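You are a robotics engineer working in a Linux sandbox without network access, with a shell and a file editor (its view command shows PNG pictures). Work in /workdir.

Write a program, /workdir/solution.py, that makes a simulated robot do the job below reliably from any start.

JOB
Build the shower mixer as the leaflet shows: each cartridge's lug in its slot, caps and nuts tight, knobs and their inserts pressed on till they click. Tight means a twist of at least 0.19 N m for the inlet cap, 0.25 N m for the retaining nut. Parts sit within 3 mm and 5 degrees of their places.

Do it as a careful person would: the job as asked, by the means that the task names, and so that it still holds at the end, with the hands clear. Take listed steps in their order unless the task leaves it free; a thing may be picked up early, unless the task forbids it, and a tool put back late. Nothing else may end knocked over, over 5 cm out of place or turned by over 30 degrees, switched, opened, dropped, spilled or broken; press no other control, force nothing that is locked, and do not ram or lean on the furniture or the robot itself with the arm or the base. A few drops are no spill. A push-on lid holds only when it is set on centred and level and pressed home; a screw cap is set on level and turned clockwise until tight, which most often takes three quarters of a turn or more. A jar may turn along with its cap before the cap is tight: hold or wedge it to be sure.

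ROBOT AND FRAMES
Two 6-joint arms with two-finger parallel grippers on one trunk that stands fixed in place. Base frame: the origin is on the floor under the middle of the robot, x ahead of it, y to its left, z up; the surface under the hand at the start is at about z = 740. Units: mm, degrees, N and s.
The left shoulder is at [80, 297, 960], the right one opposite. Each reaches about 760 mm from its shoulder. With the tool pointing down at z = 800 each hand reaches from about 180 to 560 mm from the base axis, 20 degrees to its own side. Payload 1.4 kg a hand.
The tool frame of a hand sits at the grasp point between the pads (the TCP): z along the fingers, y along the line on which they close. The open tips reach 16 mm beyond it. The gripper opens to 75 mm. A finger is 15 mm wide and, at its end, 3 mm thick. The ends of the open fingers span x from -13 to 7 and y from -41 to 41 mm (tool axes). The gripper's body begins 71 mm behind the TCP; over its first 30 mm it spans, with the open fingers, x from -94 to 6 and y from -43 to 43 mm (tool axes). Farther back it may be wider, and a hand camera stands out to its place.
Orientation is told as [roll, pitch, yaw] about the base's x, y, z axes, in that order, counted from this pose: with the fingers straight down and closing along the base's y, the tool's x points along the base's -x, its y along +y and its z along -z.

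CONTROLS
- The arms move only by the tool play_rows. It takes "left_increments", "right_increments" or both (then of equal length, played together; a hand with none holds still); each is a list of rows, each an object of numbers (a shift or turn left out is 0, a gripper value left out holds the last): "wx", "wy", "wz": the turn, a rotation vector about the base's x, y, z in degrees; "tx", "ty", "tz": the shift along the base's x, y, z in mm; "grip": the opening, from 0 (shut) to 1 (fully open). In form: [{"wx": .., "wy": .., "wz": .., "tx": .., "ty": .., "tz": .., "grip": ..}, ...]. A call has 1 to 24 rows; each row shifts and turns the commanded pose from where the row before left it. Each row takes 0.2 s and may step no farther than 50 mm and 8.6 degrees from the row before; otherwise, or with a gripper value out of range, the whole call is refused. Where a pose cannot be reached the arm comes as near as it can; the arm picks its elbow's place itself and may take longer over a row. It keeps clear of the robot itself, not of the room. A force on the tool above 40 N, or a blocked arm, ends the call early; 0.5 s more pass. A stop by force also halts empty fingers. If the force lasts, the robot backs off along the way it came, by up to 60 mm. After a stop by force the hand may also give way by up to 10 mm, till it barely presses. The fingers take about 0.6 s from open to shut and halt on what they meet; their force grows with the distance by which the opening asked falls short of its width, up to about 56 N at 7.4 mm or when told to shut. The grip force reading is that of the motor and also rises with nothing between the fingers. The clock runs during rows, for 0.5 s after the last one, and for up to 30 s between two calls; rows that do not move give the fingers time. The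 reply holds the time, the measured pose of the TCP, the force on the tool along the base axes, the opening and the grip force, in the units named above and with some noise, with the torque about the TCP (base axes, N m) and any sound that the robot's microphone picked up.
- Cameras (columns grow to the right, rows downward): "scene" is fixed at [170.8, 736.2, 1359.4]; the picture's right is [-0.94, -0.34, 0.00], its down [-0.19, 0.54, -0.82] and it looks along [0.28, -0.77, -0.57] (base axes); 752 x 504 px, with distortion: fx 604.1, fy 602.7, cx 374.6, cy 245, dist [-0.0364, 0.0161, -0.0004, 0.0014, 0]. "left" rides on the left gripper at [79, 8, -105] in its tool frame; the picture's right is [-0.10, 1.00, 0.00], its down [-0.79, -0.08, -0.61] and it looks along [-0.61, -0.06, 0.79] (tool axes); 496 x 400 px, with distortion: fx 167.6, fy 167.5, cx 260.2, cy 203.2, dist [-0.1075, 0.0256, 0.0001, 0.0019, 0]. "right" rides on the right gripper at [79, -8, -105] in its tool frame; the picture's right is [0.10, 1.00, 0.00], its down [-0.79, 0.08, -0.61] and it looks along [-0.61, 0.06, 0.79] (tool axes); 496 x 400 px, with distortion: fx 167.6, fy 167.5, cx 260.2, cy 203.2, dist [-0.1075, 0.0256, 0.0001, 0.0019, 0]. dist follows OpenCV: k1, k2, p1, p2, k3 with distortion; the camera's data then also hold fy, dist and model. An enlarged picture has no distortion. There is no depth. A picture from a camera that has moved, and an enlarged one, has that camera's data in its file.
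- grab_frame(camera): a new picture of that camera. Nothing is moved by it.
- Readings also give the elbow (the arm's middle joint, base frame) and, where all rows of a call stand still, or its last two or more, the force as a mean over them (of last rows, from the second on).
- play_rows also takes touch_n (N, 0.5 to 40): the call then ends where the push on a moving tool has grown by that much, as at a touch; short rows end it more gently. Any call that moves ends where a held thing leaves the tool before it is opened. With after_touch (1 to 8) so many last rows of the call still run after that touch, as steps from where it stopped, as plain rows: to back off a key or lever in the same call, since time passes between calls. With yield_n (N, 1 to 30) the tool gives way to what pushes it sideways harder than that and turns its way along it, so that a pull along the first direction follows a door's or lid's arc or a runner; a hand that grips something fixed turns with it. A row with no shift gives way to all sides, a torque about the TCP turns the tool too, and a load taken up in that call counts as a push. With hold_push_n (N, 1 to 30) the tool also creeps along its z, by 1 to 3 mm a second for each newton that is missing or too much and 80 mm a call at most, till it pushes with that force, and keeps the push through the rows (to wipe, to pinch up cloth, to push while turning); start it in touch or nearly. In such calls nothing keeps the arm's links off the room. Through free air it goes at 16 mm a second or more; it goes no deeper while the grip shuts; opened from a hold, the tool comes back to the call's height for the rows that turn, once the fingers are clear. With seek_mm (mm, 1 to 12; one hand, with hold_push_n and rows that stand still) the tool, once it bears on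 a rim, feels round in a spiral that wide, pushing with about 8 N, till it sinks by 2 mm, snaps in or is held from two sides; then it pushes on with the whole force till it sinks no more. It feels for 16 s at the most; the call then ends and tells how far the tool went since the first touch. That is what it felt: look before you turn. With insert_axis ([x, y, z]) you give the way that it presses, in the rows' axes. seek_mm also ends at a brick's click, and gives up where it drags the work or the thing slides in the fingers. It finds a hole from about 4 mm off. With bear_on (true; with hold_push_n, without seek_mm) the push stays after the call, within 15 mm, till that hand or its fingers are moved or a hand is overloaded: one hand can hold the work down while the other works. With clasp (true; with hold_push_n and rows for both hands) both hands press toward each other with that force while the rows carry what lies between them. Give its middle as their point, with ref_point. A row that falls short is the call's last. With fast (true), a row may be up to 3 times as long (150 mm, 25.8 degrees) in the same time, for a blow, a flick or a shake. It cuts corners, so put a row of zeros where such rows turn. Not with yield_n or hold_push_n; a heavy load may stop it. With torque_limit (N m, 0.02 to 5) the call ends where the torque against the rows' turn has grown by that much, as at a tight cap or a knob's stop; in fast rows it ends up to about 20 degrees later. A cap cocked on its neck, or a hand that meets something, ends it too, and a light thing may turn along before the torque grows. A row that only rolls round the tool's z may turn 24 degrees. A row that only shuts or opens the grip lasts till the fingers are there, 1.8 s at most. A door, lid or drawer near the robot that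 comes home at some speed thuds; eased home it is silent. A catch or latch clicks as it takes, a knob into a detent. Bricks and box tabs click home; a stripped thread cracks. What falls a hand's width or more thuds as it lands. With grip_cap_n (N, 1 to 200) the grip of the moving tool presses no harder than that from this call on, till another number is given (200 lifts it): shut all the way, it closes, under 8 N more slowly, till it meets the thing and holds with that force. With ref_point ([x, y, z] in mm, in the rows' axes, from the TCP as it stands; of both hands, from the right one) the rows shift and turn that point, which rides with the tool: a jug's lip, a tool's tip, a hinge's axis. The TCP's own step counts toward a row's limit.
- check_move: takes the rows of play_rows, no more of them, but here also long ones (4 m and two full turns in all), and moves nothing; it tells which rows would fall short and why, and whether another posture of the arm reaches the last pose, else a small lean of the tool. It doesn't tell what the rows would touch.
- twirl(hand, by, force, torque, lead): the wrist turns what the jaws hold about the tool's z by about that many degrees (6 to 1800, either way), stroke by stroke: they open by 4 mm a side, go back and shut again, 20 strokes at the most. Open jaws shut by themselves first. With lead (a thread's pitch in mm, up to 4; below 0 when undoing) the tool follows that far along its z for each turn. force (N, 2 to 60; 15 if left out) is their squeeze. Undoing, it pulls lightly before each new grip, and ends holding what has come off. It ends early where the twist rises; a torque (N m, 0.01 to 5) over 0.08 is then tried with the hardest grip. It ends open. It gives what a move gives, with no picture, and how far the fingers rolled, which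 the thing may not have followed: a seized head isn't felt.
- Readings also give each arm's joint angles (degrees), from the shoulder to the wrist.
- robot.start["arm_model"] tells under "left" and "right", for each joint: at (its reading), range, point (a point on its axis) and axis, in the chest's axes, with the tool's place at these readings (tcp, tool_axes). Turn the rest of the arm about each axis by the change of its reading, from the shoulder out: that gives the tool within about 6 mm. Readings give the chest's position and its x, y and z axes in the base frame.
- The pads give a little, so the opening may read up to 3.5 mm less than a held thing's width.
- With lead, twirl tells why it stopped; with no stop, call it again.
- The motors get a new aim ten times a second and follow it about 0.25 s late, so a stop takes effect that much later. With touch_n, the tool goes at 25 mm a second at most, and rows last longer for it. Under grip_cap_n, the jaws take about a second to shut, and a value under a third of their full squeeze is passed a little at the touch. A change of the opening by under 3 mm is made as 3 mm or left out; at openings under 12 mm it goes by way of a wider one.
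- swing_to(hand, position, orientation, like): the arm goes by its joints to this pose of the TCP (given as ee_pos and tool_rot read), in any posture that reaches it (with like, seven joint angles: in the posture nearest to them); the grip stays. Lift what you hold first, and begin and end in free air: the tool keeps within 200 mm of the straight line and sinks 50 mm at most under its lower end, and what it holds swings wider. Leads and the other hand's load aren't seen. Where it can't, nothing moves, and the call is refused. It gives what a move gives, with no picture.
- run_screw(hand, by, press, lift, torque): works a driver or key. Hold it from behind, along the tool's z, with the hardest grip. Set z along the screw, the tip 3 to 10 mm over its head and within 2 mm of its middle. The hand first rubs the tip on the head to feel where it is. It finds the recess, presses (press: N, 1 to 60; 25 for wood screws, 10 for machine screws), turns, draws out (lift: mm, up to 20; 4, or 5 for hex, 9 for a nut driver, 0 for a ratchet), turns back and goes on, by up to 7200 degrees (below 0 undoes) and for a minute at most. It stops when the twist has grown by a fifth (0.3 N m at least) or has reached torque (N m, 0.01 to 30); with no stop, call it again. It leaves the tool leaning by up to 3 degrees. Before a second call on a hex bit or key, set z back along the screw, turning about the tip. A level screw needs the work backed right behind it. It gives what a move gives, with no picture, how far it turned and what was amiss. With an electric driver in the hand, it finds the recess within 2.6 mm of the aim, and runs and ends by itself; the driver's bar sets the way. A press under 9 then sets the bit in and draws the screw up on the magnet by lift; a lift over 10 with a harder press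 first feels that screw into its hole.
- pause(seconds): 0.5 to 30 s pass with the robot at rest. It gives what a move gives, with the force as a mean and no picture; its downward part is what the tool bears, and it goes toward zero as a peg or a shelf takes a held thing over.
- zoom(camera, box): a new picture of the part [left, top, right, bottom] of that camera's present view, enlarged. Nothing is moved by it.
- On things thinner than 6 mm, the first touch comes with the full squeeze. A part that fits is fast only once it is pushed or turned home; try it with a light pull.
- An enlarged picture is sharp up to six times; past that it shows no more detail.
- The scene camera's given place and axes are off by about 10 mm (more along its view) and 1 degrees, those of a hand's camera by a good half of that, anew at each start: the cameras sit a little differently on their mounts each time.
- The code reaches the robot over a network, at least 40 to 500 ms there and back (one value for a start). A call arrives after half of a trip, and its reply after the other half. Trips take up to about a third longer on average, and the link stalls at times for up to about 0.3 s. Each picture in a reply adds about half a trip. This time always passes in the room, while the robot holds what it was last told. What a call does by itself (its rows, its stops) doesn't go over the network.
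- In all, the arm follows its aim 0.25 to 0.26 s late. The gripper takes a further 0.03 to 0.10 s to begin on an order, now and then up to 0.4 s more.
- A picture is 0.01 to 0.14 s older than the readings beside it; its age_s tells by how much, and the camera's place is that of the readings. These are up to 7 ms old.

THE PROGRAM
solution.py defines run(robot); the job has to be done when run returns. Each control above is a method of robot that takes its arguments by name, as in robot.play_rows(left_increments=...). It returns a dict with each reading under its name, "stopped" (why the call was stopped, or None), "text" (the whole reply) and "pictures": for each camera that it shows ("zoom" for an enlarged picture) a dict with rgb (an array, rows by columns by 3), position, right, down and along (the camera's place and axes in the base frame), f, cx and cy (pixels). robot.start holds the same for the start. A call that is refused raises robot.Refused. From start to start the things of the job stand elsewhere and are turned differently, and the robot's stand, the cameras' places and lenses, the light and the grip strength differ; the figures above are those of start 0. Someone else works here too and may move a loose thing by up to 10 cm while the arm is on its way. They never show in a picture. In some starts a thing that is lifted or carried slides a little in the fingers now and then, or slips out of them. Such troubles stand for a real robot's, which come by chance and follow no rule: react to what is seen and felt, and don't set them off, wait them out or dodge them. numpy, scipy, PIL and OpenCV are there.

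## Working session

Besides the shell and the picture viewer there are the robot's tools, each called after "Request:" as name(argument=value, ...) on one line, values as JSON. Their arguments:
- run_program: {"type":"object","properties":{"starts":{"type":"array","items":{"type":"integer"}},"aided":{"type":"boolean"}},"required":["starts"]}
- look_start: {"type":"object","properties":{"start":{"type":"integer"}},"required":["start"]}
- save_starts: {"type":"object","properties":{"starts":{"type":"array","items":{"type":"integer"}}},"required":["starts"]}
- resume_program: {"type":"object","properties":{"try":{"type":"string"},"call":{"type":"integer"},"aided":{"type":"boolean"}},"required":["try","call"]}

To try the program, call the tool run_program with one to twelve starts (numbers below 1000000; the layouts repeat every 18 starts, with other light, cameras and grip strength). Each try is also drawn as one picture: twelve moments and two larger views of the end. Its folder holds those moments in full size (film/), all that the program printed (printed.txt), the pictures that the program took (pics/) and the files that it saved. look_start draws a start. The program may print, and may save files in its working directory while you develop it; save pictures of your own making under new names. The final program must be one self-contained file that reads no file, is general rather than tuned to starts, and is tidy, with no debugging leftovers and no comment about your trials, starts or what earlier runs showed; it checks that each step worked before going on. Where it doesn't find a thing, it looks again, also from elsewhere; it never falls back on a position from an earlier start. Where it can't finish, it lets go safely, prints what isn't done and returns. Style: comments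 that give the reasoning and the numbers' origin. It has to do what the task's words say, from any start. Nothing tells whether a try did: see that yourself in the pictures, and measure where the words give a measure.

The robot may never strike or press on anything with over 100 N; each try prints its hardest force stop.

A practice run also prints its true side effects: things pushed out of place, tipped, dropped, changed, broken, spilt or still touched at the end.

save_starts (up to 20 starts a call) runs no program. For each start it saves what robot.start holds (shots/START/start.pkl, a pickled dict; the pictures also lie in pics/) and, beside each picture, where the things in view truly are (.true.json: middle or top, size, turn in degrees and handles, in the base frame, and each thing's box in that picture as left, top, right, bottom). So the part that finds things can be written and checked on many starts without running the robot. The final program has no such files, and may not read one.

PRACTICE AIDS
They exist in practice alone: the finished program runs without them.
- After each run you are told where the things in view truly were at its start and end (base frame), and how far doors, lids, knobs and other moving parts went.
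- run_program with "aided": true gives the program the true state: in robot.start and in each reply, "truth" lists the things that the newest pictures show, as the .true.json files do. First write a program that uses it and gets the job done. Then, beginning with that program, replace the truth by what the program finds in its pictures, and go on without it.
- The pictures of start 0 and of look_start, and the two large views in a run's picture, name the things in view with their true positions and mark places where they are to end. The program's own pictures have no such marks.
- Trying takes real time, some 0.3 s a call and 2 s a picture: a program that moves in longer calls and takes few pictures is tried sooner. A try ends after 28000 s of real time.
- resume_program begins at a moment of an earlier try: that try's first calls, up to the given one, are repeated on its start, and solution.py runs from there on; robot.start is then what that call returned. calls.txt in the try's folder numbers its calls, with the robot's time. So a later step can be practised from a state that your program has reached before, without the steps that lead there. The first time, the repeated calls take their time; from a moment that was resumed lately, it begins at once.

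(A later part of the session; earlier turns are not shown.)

```bash
cd /workdir; cat src/08_job.py; cat dev/build.sh
```

```text
# ---------------------------------------------------------------------------------------------
# The job.
# ---------------------------------------------------------------------------------------------

class Job(Fitter):

    @staticmethod
    def in_the_inlet(picture, step):
        """Finds a valve or filter, which has sunk too far to show edges, by the brass it hides."""
        eye, best, found = picture.camera.p, 0.03 if step.kind is VALVE else 0.33, None
        mouth = np.mgrid[-11:11:0.4, -11:11:0.4, 0:1].reshape(3, -1).T
        radii = np.linalg.norm(mouth, axis=1)
        mouth, radii = mouth[radii < 10.4] + step.at(INLET_TOP), radii[radii < 10.4]
        plastic = picture.tints_at(mouth)[:, :2].sum(1) < 0.1       # brass is far redder than blue
        ends = mouth + 0.3 * (mouth - eye) * (radii < INLET_BORE)[:, None]      # on down the bore
        for z in np.arange(step.seat - 1, INLET_TOP, 0.5):
            part = Part(step.kind, Pose(step.at(z)))
            score = np.sum(2.0 * plastic[shape_of([part]).hides(ends, eye)] - 1) / len(mouth)
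            if score > best:
                # The dark gap round it makes it seem a millimetre higher than it is.
                best, found = score, Part(step.kind, Pose(step.at(z - 1)))
        log(' depth', best, found and found.pose.p, truth(step))  #D
        return found

    def inspect(self, step):
        """Looks how the part sits on its place. Gives it, or None if it is not there."""
        nearer = self.hands[int(step.y < 0)]
        first = nearer if step.kind is VALVE else self.busy or nearer
        return self.look_on(first, step, 0) or self.look_on(nearer, step, 25 * nearer.outward)

    def look_on(self, hand, step, turn):
        kind = step.kind
        top = step.rim + kind.height if abs(step.y) > 50 else max(step.seat + kind.height, STEM_TOP) + 15
        height = 205 if kind is VALVE else top + 15     # only a steep view sees down the inlet
        hand.open(max(kind.opening, 45))
        self.travel(hand, hand.within_reach(
            grasp_pose(step.at(0), height, hand.heading(step.at(0)) + turn, 28)))
        swept = shape_of([Part(kind, Pose(step.at(z))) for z in (step.seat, step.rim)], edges=False)
        picture = self.fix(hand, self.surroundings(step.at(step.seat + 15), kind)
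                           + (kind in (THERMOSTAT, DIVERTER, VALVE)) * 25 * EZ,
                           None if kind in (VALVE, FILTER) else swept)
        stash(picture, hand, 'inspect', step=STEPS.index(step), truth=truth(step), fitted=[(p.pose.p, p.pose.R) for p in self.fitted])  #D
        if kind in (VALVE, FILTER):
            return self.in_the_inlet(picture, step)
        mixer, best = self.mixer(), (0.0, None)
        for z in np.linspace(step.seat, step.rim, int((step.rim - step.seat) / 4) + 2):
            fit = Fit([picture], kind.shape, Pose(step.at(z)), spread_of((0.4, 0.4, 2), (3, 3, 0.5)),
                      step.at(z + kind.height / 2), mixer).search().refine()
            part = Part(kind, fit.pose)
            colour = 1 if kind in (THERMOSTAT, DIVERTER, SLEEVE) else colour_match(picture, part, mixer)
            if fit.support * colour > best[0]:
                best = (fit.support * colour, part)
        log(' inspect', best[0], best[1] and best[1].pose.p - step.at(step.seat), best[1] and tilt_of(best[1].pose), truth(step))  #D
        snap(picture, [(kind.shape, best[1].pose)] if best[1] else [], 'inspect %.2f' % best[0])  #D
        return best[1] if best[0] > SURE else None

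    def nudge(self, step, part):
        """Taps down, with the shut fingers, a loosely fitting part that has stuck on its way."""
        kind = step.kind
        points = corners_of((0, -70, 9), (0, 70, 9)) if kind is PLATE else kind.patch
        points = part.pose(kind.patch * (2.1, 2.1, 1) if kind is SLEEVE else points)
        point, over = points[points[:, 2].argmax()], 4
        if kind in (VALVE, FILTER):     # from as high as it can stand, to flush with the rim
            point, over = step.at(INLET_TOP), kind.height + 2
        hand = self.touch(point, over)
        turns = np.r_[0:-16:-3, -15:16:3] * (kind in (VALVE, FILTER))
        hand.push([hand.tool.moved(np.r_[0, 0, 0, 0, 0, turn], point) for turn in turns], 4, point)
        self.rise(hand, 30)

    def click_home(self, step, part):
        """Presses on top of a knob or insert, where no finger can be caught under it."""
        point = part.pose(step.kind.height * EZ)
        hand = self.touch(point, 4, 26 * (step.kind in (HEAT_KNOB, FLOW_KNOB)))
        hand.clicked, pose = False, hand.tool
        for force in PUSHES[1:]:
            hand.push([pose.shifted(-k * EZ) for k in range(5)], force, point)
            log(' tip push', force, hand.tool(TIP_EDGES[0]) - point, hand.force, hand.clicked, truth(step))  #D
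            if hand.clicked:
                break
        self.rise(hand, 30)

    def bring(self, step):
        """Fetches a part and sets it on. Tells whether it clicked."""
        move = self.fetch(step)
        hand, kind = move.hand, step.kind
        hand.clicked = False
        centre = self.set_on(hand, step, move.last)
        if kind in LUG_TOP:
            # Only so deep that its first seal holds it. Each newton too many takes the soft arm
            # 6 mm further, and the lug is to stay clear of the rim.
            self.press(hand, step, centre, 50, range(6, 27, 2))
        elif kind in CLICKING and not hand.clicked:
            self.press(hand, step, centre, step.seat, PUSHES[:4])
        elif step.twist:
            # The thread is started before the fingers let go.
            self.swing(hand, centre + (step.rim - 8) * EZ, move.last - 25, rest=1, torque_limit=0.3)
            log(' started', hand.load_pose.p - centre, truth(step))  #D
        elif kind in (VALVE, FILTER):
            self.drop_in(hand, kind)
        elif kind in (RING, SLEEVE):
            self.lower(hand, step, centre)
        top = hand.load_pose.p[2] + kind.height
        self.unfinished = [Part(kind, hand.load_pose)]
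        self.let_go(hand, kind, max(top, STEM_TOP) if abs(step.y) < 50 else top)
        return kind in CLICKING and hand.clicked

    def finish(self, step, part):
        """Works on a part that is on its place but not yet home. Tells whether it is made fast."""
        if step.twist:
            return self.tighten(step, part)
        if step.kind in CLICKING:
            self.click_home(step, part)     # what does not click at that push is home already
        elif step.kind in LUG_TOP:
            self.seat_cartridge(step, part)
        else:
            self.nudge(step, part)
        return step.kind in CLICKING

    def recover(self):
        """Gets the working hand empty and clear after a trouble."""
        hand = self.busy
        if hand.load and hand.width > hand.load.kind.width - 5:
            self.rise(hand, 45)
            self.put_down(hand, hand.load.pose.p, hand.taken)
        else:
            hand.load = None
            hand.open(hand.width + 16)
            self.rise(hand, 50)

    def do(self, step):
        """Works at a step till a look shows the part home, and it has clicked or is tight."""
        part, fast, upset, reason = None, False, False, "it did not go home"
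        for attempt in range(12):
            if attempt == 6: return give_up(self, step, part)  #D
            try:
                if upset:
                    self.recover()
                else:
                    fast = self.finish(step, part) if part else self.bring(step)
                part, upset = self.inspect(step), False
                self.unfinished = [part] if part else []
            except Trouble as trouble:
                log('TROUBLE', trouble, truth(step))  #D
                reason, upset = str(trouble), True
                continue
            if part and (fast or not (step.twist or step.kind in CLICKING)):
                # Parts look 1 to 2 mm higher than they are; of a seated valve little shows.
                slack = {VALVE: 12, FILTER: 2, THERMOSTAT: 3.2, DIVERTER: 3.2}.get(step.kind, 2.7)
                if part.pose.p[2] < step.seat + slack and tilt_of(part.pose) < 4:
                    self.fitted.append(self.unfinished.pop())
                    return
        raise Hopeless(reason)

    def survey(self):
        pictures = [picture for hand in self.get_ready() for picture in self.scan(hand)]
        self.leaflet = find_leaflet(pictures)
        self.take_stock(pictures, fallen=False)

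    def build(self):
        self.survey()
        self.carry_on()

    def carry_on(self):
        for step in STEPS[len(self.fitted):]:
            checkpoint(self)  #D
            if step.kind is THERMOSTAT:
                self.clear_behind()
            self.do(step)
        self.park(self.busy)

    def break_off(self):
        """Sets down what is held and takes the hand away, as far as that can still be done."""
        for action in (self.recover, lambda: self.park(self.busy)):
            with suppress(Trouble):
                if self.busy:
                    action()


def run(robot):
    return dev_run(robot)  #D
    job = Job(robot)
    try:
        job.build()
        print("The mixer is built.")
    except (Trouble, Hopeless) as trouble:
        job.break_off()
        print(f"Stopped: {trouble}. Not fitted:",
              ", ".join(step.kind.name for step in STEPS[len(job.fitted):]))
#!/bin/bash
# dev build: build.sh [checkpoints...]; final build: build.sh final. EXP=name adds dev/exp_name.py
cd /workdir
if [ "$1" = final ]; then cat src/0*.py | grep -v '#D$' > solution.py
else cat src/0*.py dev/dbg.py > solution.py; [ -n "$EXP" ] && cat dev/exp_$EXP.py >> solution.py
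  r=""; for a in "$@"; do r="$r /workdir/$a"; done; echo "RESUME = '$r'" >> solution.py; fi
python3 -m py_compile solution.py && echo built
```

```bash
cd /workdir; cat dev/edit.py; cat src/07_skills.py
```

```text
def sub(p, a, b):
    p = '/workdir/src/' + p if '/' not in p else p
    s = open(p).read(); assert s.count(a) == 1, (p, s.count(a), a); open(p, 'w').write(s.replace(a, b))
def between(p, a, b, new):
    p = '/workdir/src/' + p if '/' not in p else p
    s = open(p).read(); assert s.count(a) == 1, (p, s.count(a), a); i = s.index(a); j = s.index(b, i + 1) if b else len(s); open(p, 'w').write(s[:i] + new + s[j:])
G, V, M, H, S, B, K, J = '01_geometry.py', '02_vision.py', '03_models.py', '04_hand.py', '05_survey.py', '06_bench.py', '07_skills.py', '08_job.py'
# ---------------------------------------------------------------------------------------------
# Handling the parts.
# ---------------------------------------------------------------------------------------------

class Moved(Trouble):
    """A loose part is not where it was."""

    def __init__(self):
        super().__init__("a part was not where it had been seen")
        log('MOVED')  #D


class Step:
    """A part's place on the mixer, as heights of its foot on the axis at y.

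    At `rim` it first meets its place, at `caught` it has surely gone in, at `seat` it is home.
    `host` is the kind of part that it goes on, where that can stand a little off the axis.
    """

    def __init__(self, kind, y, rim, caught, seat, host=None, twist=None):
        self.kind, self.y, self.rim, self.caught, self.seat = kind, y, rim, caught, seat
        self.host, self.twist = host, twist

    def at(self, z):
        return np.array([0.0, self.y, z])


STEM_TOP = 106.3
# The leaflet's steps in its order. The heights follow from the parts' measures.
STEPS = [Step(VALVE, y, INLET_TOP, 53, 26) for y in (INLET_Y, -INLET_Y)]
STEPS += [Step(FILTER, y, INLET_TOP, 53, 41) for y in (INLET_Y, -INLET_Y)]
STEPS += [Step(CAP, y, INLET_TOP, 55, 49.3, twist=0.19) for y in (INLET_Y, -INLET_Y)]
STEPS += [Step(THERMOSTAT, SEAT_Y, SEAT_TOP, 62, 26.3), Step(DIVERTER, -SEAT_Y, SEAT_TOP, 62, 38)]
STEPS += [Step(NUT, y, SEAT_TOP, 63, 57.4, twist=0.25) for y in (SEAT_Y, -SEAT_Y)]
STEPS += [Step(RING, SEAT_Y, STEM_TOP, 103, 70.3, THERMOSTAT)]
STEPS += [Step(SLEEVE, y, 70.1, 67, 48.5) for y in (SEAT_Y, -SEAT_Y)]
STEPS += [Step(PLATE, 0, 90.2, 88.5, 74.3, SLEEVE),
          Step(HEAT_KNOB, SEAT_Y, STEM_TOP, 105, 91, THERMOSTAT),
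          Step(FLOW_KNOB, -SEAT_Y, STEM_TOP, 105, 91, DIVERTER),
          Step(RED_INSERT, SEAT_Y, 122.6, 121, 116, HEAT_KNOB),
          Step(BLUE_INSERT, -SEAT_Y, 117, 115.4, 110.4, FLOW_KNOB)]

# How far aside of where its place seems a part is aimed on each try.
AIMS = (0, 0, 0.8, -0.8, 1.6, -1.6)
ROUGHLY = (2, 2, 2.5)
SHORT, PRESS = 2.5, 5
SWEEP = [(out, 0, 0) for out in np.linspace(1.5, 9, 6)]
SWEEP += [(9 - 1.5 * k, 2.5 * np.sin(k * np.pi / 2), 0.8 * k) for k in range(1, 9)]
SWEEP += [(out, 0, 6.4) for out in (-1, 1, 3, 5)]
WIGGLE = [(r * np.cos(k * np.pi / 2), r * np.sin(k * np.pi / 2), 0)
          for k, r in enumerate(np.linspace(3, 0, 10))]
HOVER = 6           # the gap at which a part is lined up with its place
PUSHES = (16, 22, 28, 33, 37)   # push fits take up to 25 N, the joints' friction up to 12 more
CLICKING = (HEAT_KNOB, FLOW_KNOB, RED_INSERT, BLUE_INSERT)
SLOT = 180          # the way that both slots face: toward the robot
LUG_TOP, LUG_HEIGHT = {THERMOSTAT: 37.0, DIVERTER: 25.5}, 6.3
LUG = corners_of((13, -2.5, 0), (16, 2.5, LUG_HEIGHT))
PITCH = 1.6         # of both threads: they sink 4.7 mm in three turns


class Fitter(Bench):

    # Taking hold and letting go.

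    def zero_in(self, hand, part, doubt):
        """A close look at a loose part, which also tells the hand its height over the table.

        Where something hides the part from here, the hand goes by the things around it.
        """
        cover = self.obstacles([part])
        if part.kind is not PLATE and share_shown(hand.view_from(hand.tool), part, cover) < 0.6:
            around = part.pose.p + corners_of((-90, -70, 0), (20, 70, 60))
            picture = hand.look(around)
            fit = hand.sight(picture, cover, Pose(), around.mean(0), spread_of(0.7, 0.2))
            log(' see around', fit.support, fit.count, fit.twist)  #D
            snap(picture, [(cover, fit.pose)], 'around')  #D
            if fit.support > SURE:
                hand.learn(fit)
            return True
        picture = hand.look(part.box(4 * doubt) if part.kind is not PLATE else
                            part.pose(corners_of((-40, -75, 0), (40, 75, 9))))
        fit = hand.sight(picture, part.kind.shape, part.pose, part.pose.p,
                         doubt_of(part.kind, doubt, 0.1), 3, cover)
        log(' see', part.kind.name, fit.support, fit.twist)  #D
        snap(picture, [(part.kind.shape, fit.pose)], 'see %.2f' % fit.support)  #D
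        if fit.support < SURE:
            return False
        part.pose = on_foot(hand.learn(fit), part.pose.p[2])
        return True

    def pick(self, move):
        """Takes a loose part from the table, looking again at each stage of the way."""
        hand, part, kind = move.hand, move.part, move.part.kind
        turn = move.first - (0 if kind.round else yaw_of(part.pose))

        def grasp(gap=0.0):
            yaw = turn + (0 if kind.round else yaw_of(part.pose))
            return grasp_pose(part.pose.p + gap * EZ, kind.hold, yaw, move.lean)

        hand.open(kind.opening)
        view = self.vantage(hand, part, move.first)
        self.travel(hand, view)
        if not self.review(hand, part.pose.p):
            raise Moved()
        self.travel(hand, hand.within_reach(grasp(kind.height - kind.hold + 25)))
        found = self.zero_in(hand, part, 5)
        if found:
            hand.go(grasp(10))
            found = self.zero_in(hand, part, 2)
        if found:
            hand.steer(grasp(5), ROUGHLY)
            hand.steer(grasp())
            log(' down', grasp().twist_to(hand.tool), hand.force)  #D
            standing = part.pose if kind.tilt else upright(part.pose.p, yaw_of(grasp()))
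            found = hand.shut(kind)
            log(' shut', hand.width, hand.reply[hand.side + '_gripper_force'])  #D
        self.loose.remove(part)
        if not found:
            hand.open(kind.opening)
            self.travel(hand, view)
            self.review(hand, part.pose.p)
            raise Moved()
        hand.load, hand.held, hand.taken = part, hand.tool.inverse() @ standing, hand.tool.R
        hand.held.p[1] = 0      # the fingers centre it
        self.rise(hand, 35)
        self.check_hold(hand)

    def check_hold(self, hand, picture=None):
        """Measures anew how the part sits in the fingers, since it may have slid."""
        kind, tool = hand.load.kind, hand.tool
        if not -5 < hand.width - kind.width < 3:
            raise Trouble(f"the {kind.name} has slipped out of the fingers")
        part = Part(kind, hand.load_pose)
        picture = picture or hand.look(part.box(8))
        tool = hand.tool
        turn = np.kron(np.eye(2), tool.R)
        fits = [Fit([picture], kind.shape, tool @ hand.held, turn @ spread @ turn.T,
                    part.pose(kind.hold * EZ), self.mixer()).search(tries).refine()
                for spread, tries in ((spread_of((1, 0.5, 1), 0.05), 1),
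                                      (spread_of((4, 0.6, 4), (2, 8, 2)), 5))]
        fit = fits[int(fits[1].support > fits[0].support + 0.04)]
        log(' hold', fits[0].support, fits[1].support, turn.T @ fit.twist, hand.width)  #D
        if fit is fits[1]: snap(picture, [(kind.shape, fit.pose)], 'SLID')  #D
        if fit.support > SURE - 0.1:
            hand.held = tool.inverse() @ fit.pose

    def let_go(self, hand, kind, top):
        """Opens, and rises till the fingertips are over the height `top`."""
        if hand.width < 5:      # shut tips may have sunk into a bore, where opening wedges them
            self.rise(hand, 16)
        hand.open(kind.opening)
        hand.load = None
        self.rise(hand, max(0, top + 28 - hand.tool.p[2]))

    def put_down(self, hand, spot, axes):
        """Sets what is held on the table, with the tool's axes as given."""
        part = hand.load

        def over(gap):
            return resting_pose(hand.held(part.kind.hull), spot + gap * EZ, axes)

        self.travel(hand, over(25))
        self.check_hold(hand)
        hand.steer(over(14), ROUGHLY)
        hand.slide(over(-2), step=2.5, rest=1)
        pose = hand.load_pose
        log(' put', pose(part.kind.hull)[:, 2].min(), tilt_of(pose), hand.force)  #D
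        self.let_go(hand, part.kind, pose(part.kind.hull)[:, 2].max())
        if tilt_of(pose) < 20:
            part.pose = on_foot(pose)
            self.loose.append(part)
        else:       # it was tipped, and has come to rest in its own way
            self.travel(hand, self.vantage(hand, Part(part.kind, Pose(spot)), hand.heading(spot)))
            self.review(hand, spot)

    def shift(self, move, spot):
        log('SHIFT', move.part.kind.name, move.part.kind.tilt, move.part.pose.p, move.hand.side, move.lean, move.turn, move.first, move.last, move.strain, spot)  #D
        self.pick(move)
        self.put_down(move.hand, spot, tool_axes(move.last, move.lean + move.turn))

    def fetch(self, step):
        """Gets a part for this step into a hand that can put it on. Gives the move.

        Where no one hand reaches both ends, or only awkwardly, the part is set down between the
        arms first. Where another part stands in the way of the hand, that is moved.
        """
        goal = Pose(step.at(step.rim))
        for _ in range(16):
            if step.kind in self.missing():     # even with a twin at hand: it may be in the way
                self.look_for(step.kind)
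            parts = [part for part in self.loose if part.kind.proper is step.kind]
            # Of two alike, the one further to that side is taken.
            part = max(parts, key=lambda part: part.pose.p[1] * np.sign(step.y))
            with suppress(Moved):
                if part.kind.tilt:
                    self.set_upright(part)
                    continue
                move = self.plan_move(part, goal)
                first_move, spot, strain = self.plan_shift(part, goal) if move.strain > 8 else (move,) + (np.inf,) * 2
                if strain + 4 < move.strain:
                    self.shift(first_move, spot)
                elif move.strain < np.inf:
                    log('PICK', part.kind.name, part.pose.p, move.hand.side, move.lean, move.first, move.last, move.strain)  #D
                    self.pick(move)
                    return move
                else:
                    self.clear_way(part)
        raise Hopeless(f"the {step.kind.name} could not be picked up")

    def set_upright(self, part):
        move, spot = self.plan_righting(part)
        if move.strain < np.inf:
            self.shift(move, spot)
        else:
            self.clear_way(part)

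    def clear_way(self, part):
        """Moves aside a neighbour that keeps the hands from a part.

        If none can be, the part is forgotten and so looked for anew: it may have been mistaken.
        """
        log('CLEAR', part.kind.name, part.pose.p)  #D
        others = [other for other in self.loose if other is not part and not other.kind.tilt
                  and np.linalg.norm(other.pose.p - part.pose.p) < 160]
        others.sort(key=lambda other: (self.plan_move(part, part.pose, [other]).strain == np.inf,
                                       np.linalg.norm(other.pose.p - part.pose.p)))
        for other in others:
            move, spot, strain = self.plan_shift(other, away=part.pose.p)
            if strain < np.inf:
                return self.shift(move, spot)
        self.loose.remove(part)

    def clear_behind(self):
        """Brings forward what stands behind the body, before the growing mixer walls it in."""
        for part in list(self.loose):
            x, y, _ = part.pose.p
            if part in self.loose and x > 40 and abs(y) < 175 and part.kind is not THERMOSTAT and not part.kind.tilt:
                move, spot, strain = self.plan_shift(part)
                try:
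                    if strain < np.inf:
                        self.shift(move, spot)
                except Trouble:     # it is looked for again when its turn comes
                    self.recover()

    def take_hold(self, hand, part, yaw, lean):
        """Grips a part that is on the mixer."""
        kind = part.kind
        hand.open(kind.opening)
        hand.held = grasp_pose(np.zeros(3), kind.hold, 0, lean).inverse()
        self.travel(hand, hand.carrying(part.pose.p + 18 * EZ, yaw))
        self.fix(hand, self.surroundings(part.pose.p, kind), shape_of([part], edges=False))
        hand.steer(hand.carrying(part.pose.p + 6 * EZ, yaw), ROUGHLY)
        hand.steer(hand.carrying(part.pose.p, yaw))
        if not hand.shut(kind):
            raise Trouble(f"the {kind.name} is not between the fingers")

    # Setting a part on its place.

    @staticmethod
    def surroundings(foot, kind):
        """What a picture has to hold: the part, and enough of the mixer to place the camera."""
        half, middle = (115, 0) if kind is PLATE else (48, foot[1] - 12 * np.sign(foot[1]))
        return corners_of((-30, middle - half, max(foot[2] - 55, 15)),
                          (25, middle + half, foot[2] + min(kind.height, 40)))

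    def look_at_place(self, hand):
        """One picture tells both where the mixer is and how the part sits in the fingers."""
        part = Part(hand.load.kind, hand.load_pose)
        picture = self.fix(hand, self.surroundings(part.pose.p, part.kind), shape_of([part], edges=False))
        self.check_hold(hand, picture)
        snap(picture, [(self.mixer(), Pose()), (part.kind.shape, hand.load_pose)], 'place')  #D
        return picture

    def line_up(self, hand, foot, yaw):
        """Holds the part just over a point, where the shoulder's arc will lower it onto it."""
        for look in range(4):
            arc = hand.rates(hand.held.p)[1]
            before = hand.load_pose.p
            hand.steer(hand.carrying(foot + HOVER * arc / arc[2], yaw), (1.2, 0.35, 2), hand.held.p, arc)
            # After more than a small correction, the joints' play may hide a new error.
            if look and np.linalg.norm(hand.load_pose.p - before) < 1:
                break
            self.look_at_place(hand)
            log(' hover', hand.load_pose.p - foot - arc / arc[2] * (hand.load_pose.p - foot)[2], hand.load_pose.p[2] - foot[2], tilt_of(hand.load_pose))  #D

    def centre_of(self, hand, step, picture):
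        """The point on the table under the place's true middle. Stems lean and sleeves float."""
        hosts = [part for part in self.fitted if part.kind is step.host]
        cover = shape_of([Part(step.kind, hand.load_pose)] + [p for p in self.fitted if p not in hosts])
        for host in hosts:
            fit = Fit([picture], host.kind.shape, host.pose, spread_of((0.6, 0.6, 0.3), (0.8, 0.8, 0.1)),
                      host.pose.p, cover).search().refine()
            log(' host', fit.support, fit.twist, fit.pose(host.kind.height * EZ))  #D
            if fit.support > SURE:
                host.pose = fit.pose
        tops = [host.pose(host.kind.height * EZ) for host in hosts] or [step.at(0)]
        return np.mean(tops, axis=0) * (1, 1, 0)

    def set_on(self, hand, step, yaw):
        """Gets the part started in its place. Gives the point under its axis.

        A picture tells the part's direction from the camera far better than its distance. So the
        part is set down short of its place and dragged over it. Where it has not dropped in, it
        ends well beyond, which a picture does tell.
        """
        entry = STEM_TOP if step.kind in (NUT, SLEEVE, PLATE) else step.rim
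        self.travel(hand, hand.carrying(step.at(entry + 26), yaw))
        centre = self.centre_of(hand, step, self.look_at_place(hand))
        if step.kind is NUT:        # its hole clears the stem by under 4 mm
            self.line_up(hand, centre + entry * EZ, yaw)
            hand.slide(hand.carrying(centre + (step.rim + HOVER + 5) * EZ, yaw))
        inward = hand.inward(centre)
        for aside in AIMS:
            self.line_up(hand, centre + SHORT * inward + aside * np.cross(inward, EZ) + step.rim * EZ, yaw)
            hand.sweep(hand.held.p, hand.load_pose.p[2] - step.rim + PRESS, SWEEP)
            frame = np.c_[-inward, np.cross(inward, EZ), EZ]  #D
            log(' swept', (hand.load_pose.p - centre) @ frame, hand.lag, truth(step))  #D
            part = Part(step.kind, hand.load_pose)
            eye = self.fix(hand, self.surroundings(part.pose.p, step.kind), shape_of([part], edges=False)).camera.p
            beyond = unit(np.cross(hand.load_pose.p - eye, np.cross(inward, EZ)))
            miss = hand.load_pose.p - centre - step.caught * EZ
            log(' SET', step.kind.name, aside, miss @ frame, 'beyond', miss @ beyond, hand.force, tilt_of(hand.load_pose), truth(step))  #D
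            if miss @ beyond < 4.5:
                hand.sweep(hand.held.p, PRESS, WIGGLE)
                miss = hand.load_pose.p - centre - step.caught * EZ
                log(' WIG', miss @ frame, 'beyond', miss @ beyond, hand.force, tilt_of(hand.load_pose), peek(hand, step))  #D
                if miss @ beyond > 1 and step.kind in (VALVE, FILTER):
                    # They fit so closely that they can bind right at the mouth.
                    for turn in (30, 0):
                        self.swing(hand, centre + (step.rim - 10) * EZ,
                                   yaw + turn * self.free_way(hand, yaw), step=3)
                    miss = hand.load_pose.p - centre - step.caught * EZ
                    log(' TWIST', miss @ frame, 'beyond', miss @ beyond, hand.force, tilt_of(hand.load_pose), peek(hand, step))  #D
                if miss @ beyond < 1.5:
                    return centre
            self.rise(hand, HOVER + 6)
        raise Trouble(f"the {step.kind.name} would not go into its place")

    def drop_in(self, hand, kind):
        """Lets a part fall down its bore. While it binds there, it is turned a little further."""
        foot = hand.load_pose.p + EZ
        way = self.free_way(hand, yaw_of(hand.tool))
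        for turn in (2, 8, 8, 8, 8, 8, 8):
            self.swing(hand, foot, yaw_of(hand.tool) + way * turn, step=2, rest=1)
            hand.open(kind.width + 4)
            if not hand.shut(kind):
                log(' dropped', hand.width)  #D
                break
            log(' binds', hand.width)  #D

    def lower(self, hand, step, centre):
        """Takes a loosely fitting part as far down as the fingers can go with it."""
        hand.slide(hand.carrying(centre + (step.seat + 1) * EZ, yaw_of(hand.tool)), rest=1)
        log(' lowered', hand.load_pose.p, hand.force)  #D

    def press(self, hand, step, centre, depth, forces=PUSHES):
        """Pushes the part in the fingers ever harder till it clicks or is down to a depth."""
        yaw = yaw_of(hand.tool)
        for force in forces:
            z = hand.load_pose.p[2]
            heights = np.linspace(z, min(z, depth), max(4, int((z - depth) / 3)))
            hand.push([hand.carrying(centre + height * EZ, yaw) for height in heights], force, centre)
            log(' push', force, hand.load_pose.p - centre, hand.force, hand.clicked, hand.width, truth(step))  #D
            if hand.clicked if step.kind in CLICKING else hand.load_pose.p[2] < depth + 2.5:
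                break

    def touch(self, point, over, gap=0.0):
        """Sets the fingertips, `gap` apart, on a point, slowly from `over` it. Gives the hand."""
        hand = min(self.hands, key=lambda hand: np.linalg.norm(point - hand.stand(FOOT[hand.side])))
        poses = [Pose(point - axes @ TIP_EDGES[0], axes)
                 for axes in (tool_axes(hand.heading(point), lean) for lean in range(25, 47, 3))]
        pose = next((pose for pose in poses if hand.reaches(hand.angles_for(pose), 38)), poses[-1])
        hand.open(gap, grip_cap_n=10)
        self.travel(hand, pose.shifted((over + 12) * EZ))
        self.fix(hand, self.surroundings(point, CAP))
        hand.steer(pose.shifted(over * EZ), (0.8, 0.8, 2))
        hand.slide(pose.shifted(-2 * EZ), step=2)
        return hand

    # Turning.

    @staticmethod
    def free_way(hand, yaw):
        """Which way round the wrist has more room to turn from this yaw: 1 or -1."""
        return 1 if wrap(hand.heading(hand.tool.p) - yaw) > 0 else -1

    def swing(self, hand, foot, yaw, step=5.0, **options):
        """Turns the hand about the upright through a foot. Gives why it stopped."""
        start = yaw_of(hand.tool)
        yaws = np.linspace(start, yaw, int(abs(yaw - start) / step) + 2)
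        return hand.follow([hand.carrying(foot, yaw) for yaw in yaws], **options)

    def regrip(self, hand, kind, foot, yaw):
        hand.open(kind.opening)
        self.swing(hand, foot, yaw, step=7.5)
        if not hand.shut(kind):
            raise Trouble(f"the {kind.name} is not between the fingers")

    def tighten(self, step, part):
        """Screws a cap or nut down stroke by stroke. Tells whether it is tight.

        A stop a little over the twist asked for tells that the thread has bottomed. It counts
        only when a new grip, with twice that twist, hardly turns it further; or, where the
        fingers slip at so much, when the lesser twist twice fails to.
        """
        hand, lean, first, last = self.plan_turning(part)
        log('TURN', hand.side, lean, first, last)  #D
        part.pose = Pose(step.at(part.pose.p[2]))
        self.take_hold(hand, part, first, lean)
        z, turned, bottomed, balks, tight = part.pose.p[2], 0.0, False, 0, False
        while not tight and turned < 1800:
            before = yaw_of(hand.tool)
            stopped = self.swing(hand, step.at(z - 1), last, step=3 if bottomed else 4.5, rest=2,
                                 torque_limit=step.twist * (2.1 if bottomed else 1.25))
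            stroke = before - yaw_of(hand.tool)
            log('  stroke', stroke, turned + stroke, hand.load_pose.p, hand.torque, stopped and stopped[:30])  #D
            balked = bool(stopped) and stroke < 30
            balks += balked
            tight = balked and (bottomed or balks > 1)
            turned, bottomed = turned + max(stroke, 20), bool(stopped)
            z = max(step.seat, z - PITCH * stroke / 360)
            if not tight:
                self.regrip(hand, step.kind, step.at(z), first - 20 * bottomed)
        self.let_go(hand, step.kind, z + step.kind.height if step.kind is CAP else STEM_TOP)
        return tight

    def find_lug(self, hand, step, z):
        """Looks at a cartridge in its bore. Gives its foot's height and where its lug points."""
        part = Part(step.kind, Pose(step.at(z)))
        picture = self.fix(hand, self.surroundings(part.pose.p + 15 * EZ, step.kind),
                           shape_of([part], edges=False))
        pose = Fit([picture], step.kind.shape, part.pose, spread_of((0.5, 0.5, 3), (1, 1, 0.1)),
                   step.at(SEAT_TOP), self.mixer()).search().refine().pose
        # Brass is up to 0.36 redder than the wood, the orange lug 0.5 or more.
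        tints = picture.tints() - picture.wood
        orange = np.clip((tints[..., 0] - 0.3) / 0.15, 0, 1) * (tints[..., 1] > 0.25)
        lug = LUG + (LUG_TOP[step.kind] - LUG_HEIGHT) * EZ
        angles, shares = np.arange(-180, 180), []
        for angle in angles:
            corners = picture.pixels(pose(upright(np.zeros(3), angle)(lug)))
            outline = cv2.convexHull(np.int32(16 * corners))
            inside = cv2.fillConvexPoly(np.zeros(orange.shape, np.uint8), outline, 1, shift=4) > 0
            shares.append(orange[inside].sum() / (inside.sum() + 1))
        weights = np.maximum(np.array(shares) - max(shares) + 0.15, 0)
        x, y = weights @ np.c_[np.cos(np.radians(angles)), np.sin(np.radians(angles))]
        if max(shares) < 0.25:      # it is behind the cartridge
            x, y, _ = pose.p - picture.camera.p
        snap(picture, [(step.kind.shape, pose)], 'lug')  #D
        stash(picture, hand, 'lug', step=STEPS.index(step), truth=truth(step))  #D
        log(' lug', np.degrees(np.arctan2(y, x)), max(shares), pose.p, hand.load_pose.p[2], truth(step))  #D
        return pose.p[2], np.degrees(np.arctan2(y, x))

    def seat_cartridge(self, step, part):
        """Turns a cartridge in its bore till the lug is over the slot, then pushes it home."""
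        hand, lean, first, last = self.plan_turning(part)
        log('TURN', hand.side, lean, first, last)  #D
        z, forces = part.pose.p[2], iter(PUSHES[1:])
        part.pose = Pose(step.at(z))
        # The camera sees the lug best at yaw 0, and the arm pushes best straight ahead.
        best = np.clip(hand.heading(step.at(0)) / 2, last, first)
        self.take_hold(hand, part, best, lean)
        for _ in range(20):
            z, lug = self.find_lug(hand, step, z)
            turn, yaw = wrap(SLOT - lug), yaw_of(hand.tool)
            if z < step.seat + 3.2:
                break
            if abs(turn) < 2 or z < step.seat + LUG_HEIGHT - 1.3:
                force, before = next(forces, None), hand.load_pose.p[2]
                if force is None:
                    break
                self.press(hand, step, step.at(0), step.seat, [force])
                z = max(step.seat, z + hand.load_pose.p[2] - before)
                continue
            z = max(z, step.seat + LUG_HEIGHT + 4)      # so as not to drag the lug over the rim
            if abs(yaw + turn - best) > 15 or not last <= yaw + turn <= first:
                yaw = np.clip(best - turn, last, first)
                self.regrip(hand, step.kind, step.at(z), yaw)
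            self.swing(hand, step.at(z), np.clip(yaw + turn, last, first), step=4, rest=1)
        self.let_go(hand, step.kind, STEM_TOP + 10)
```

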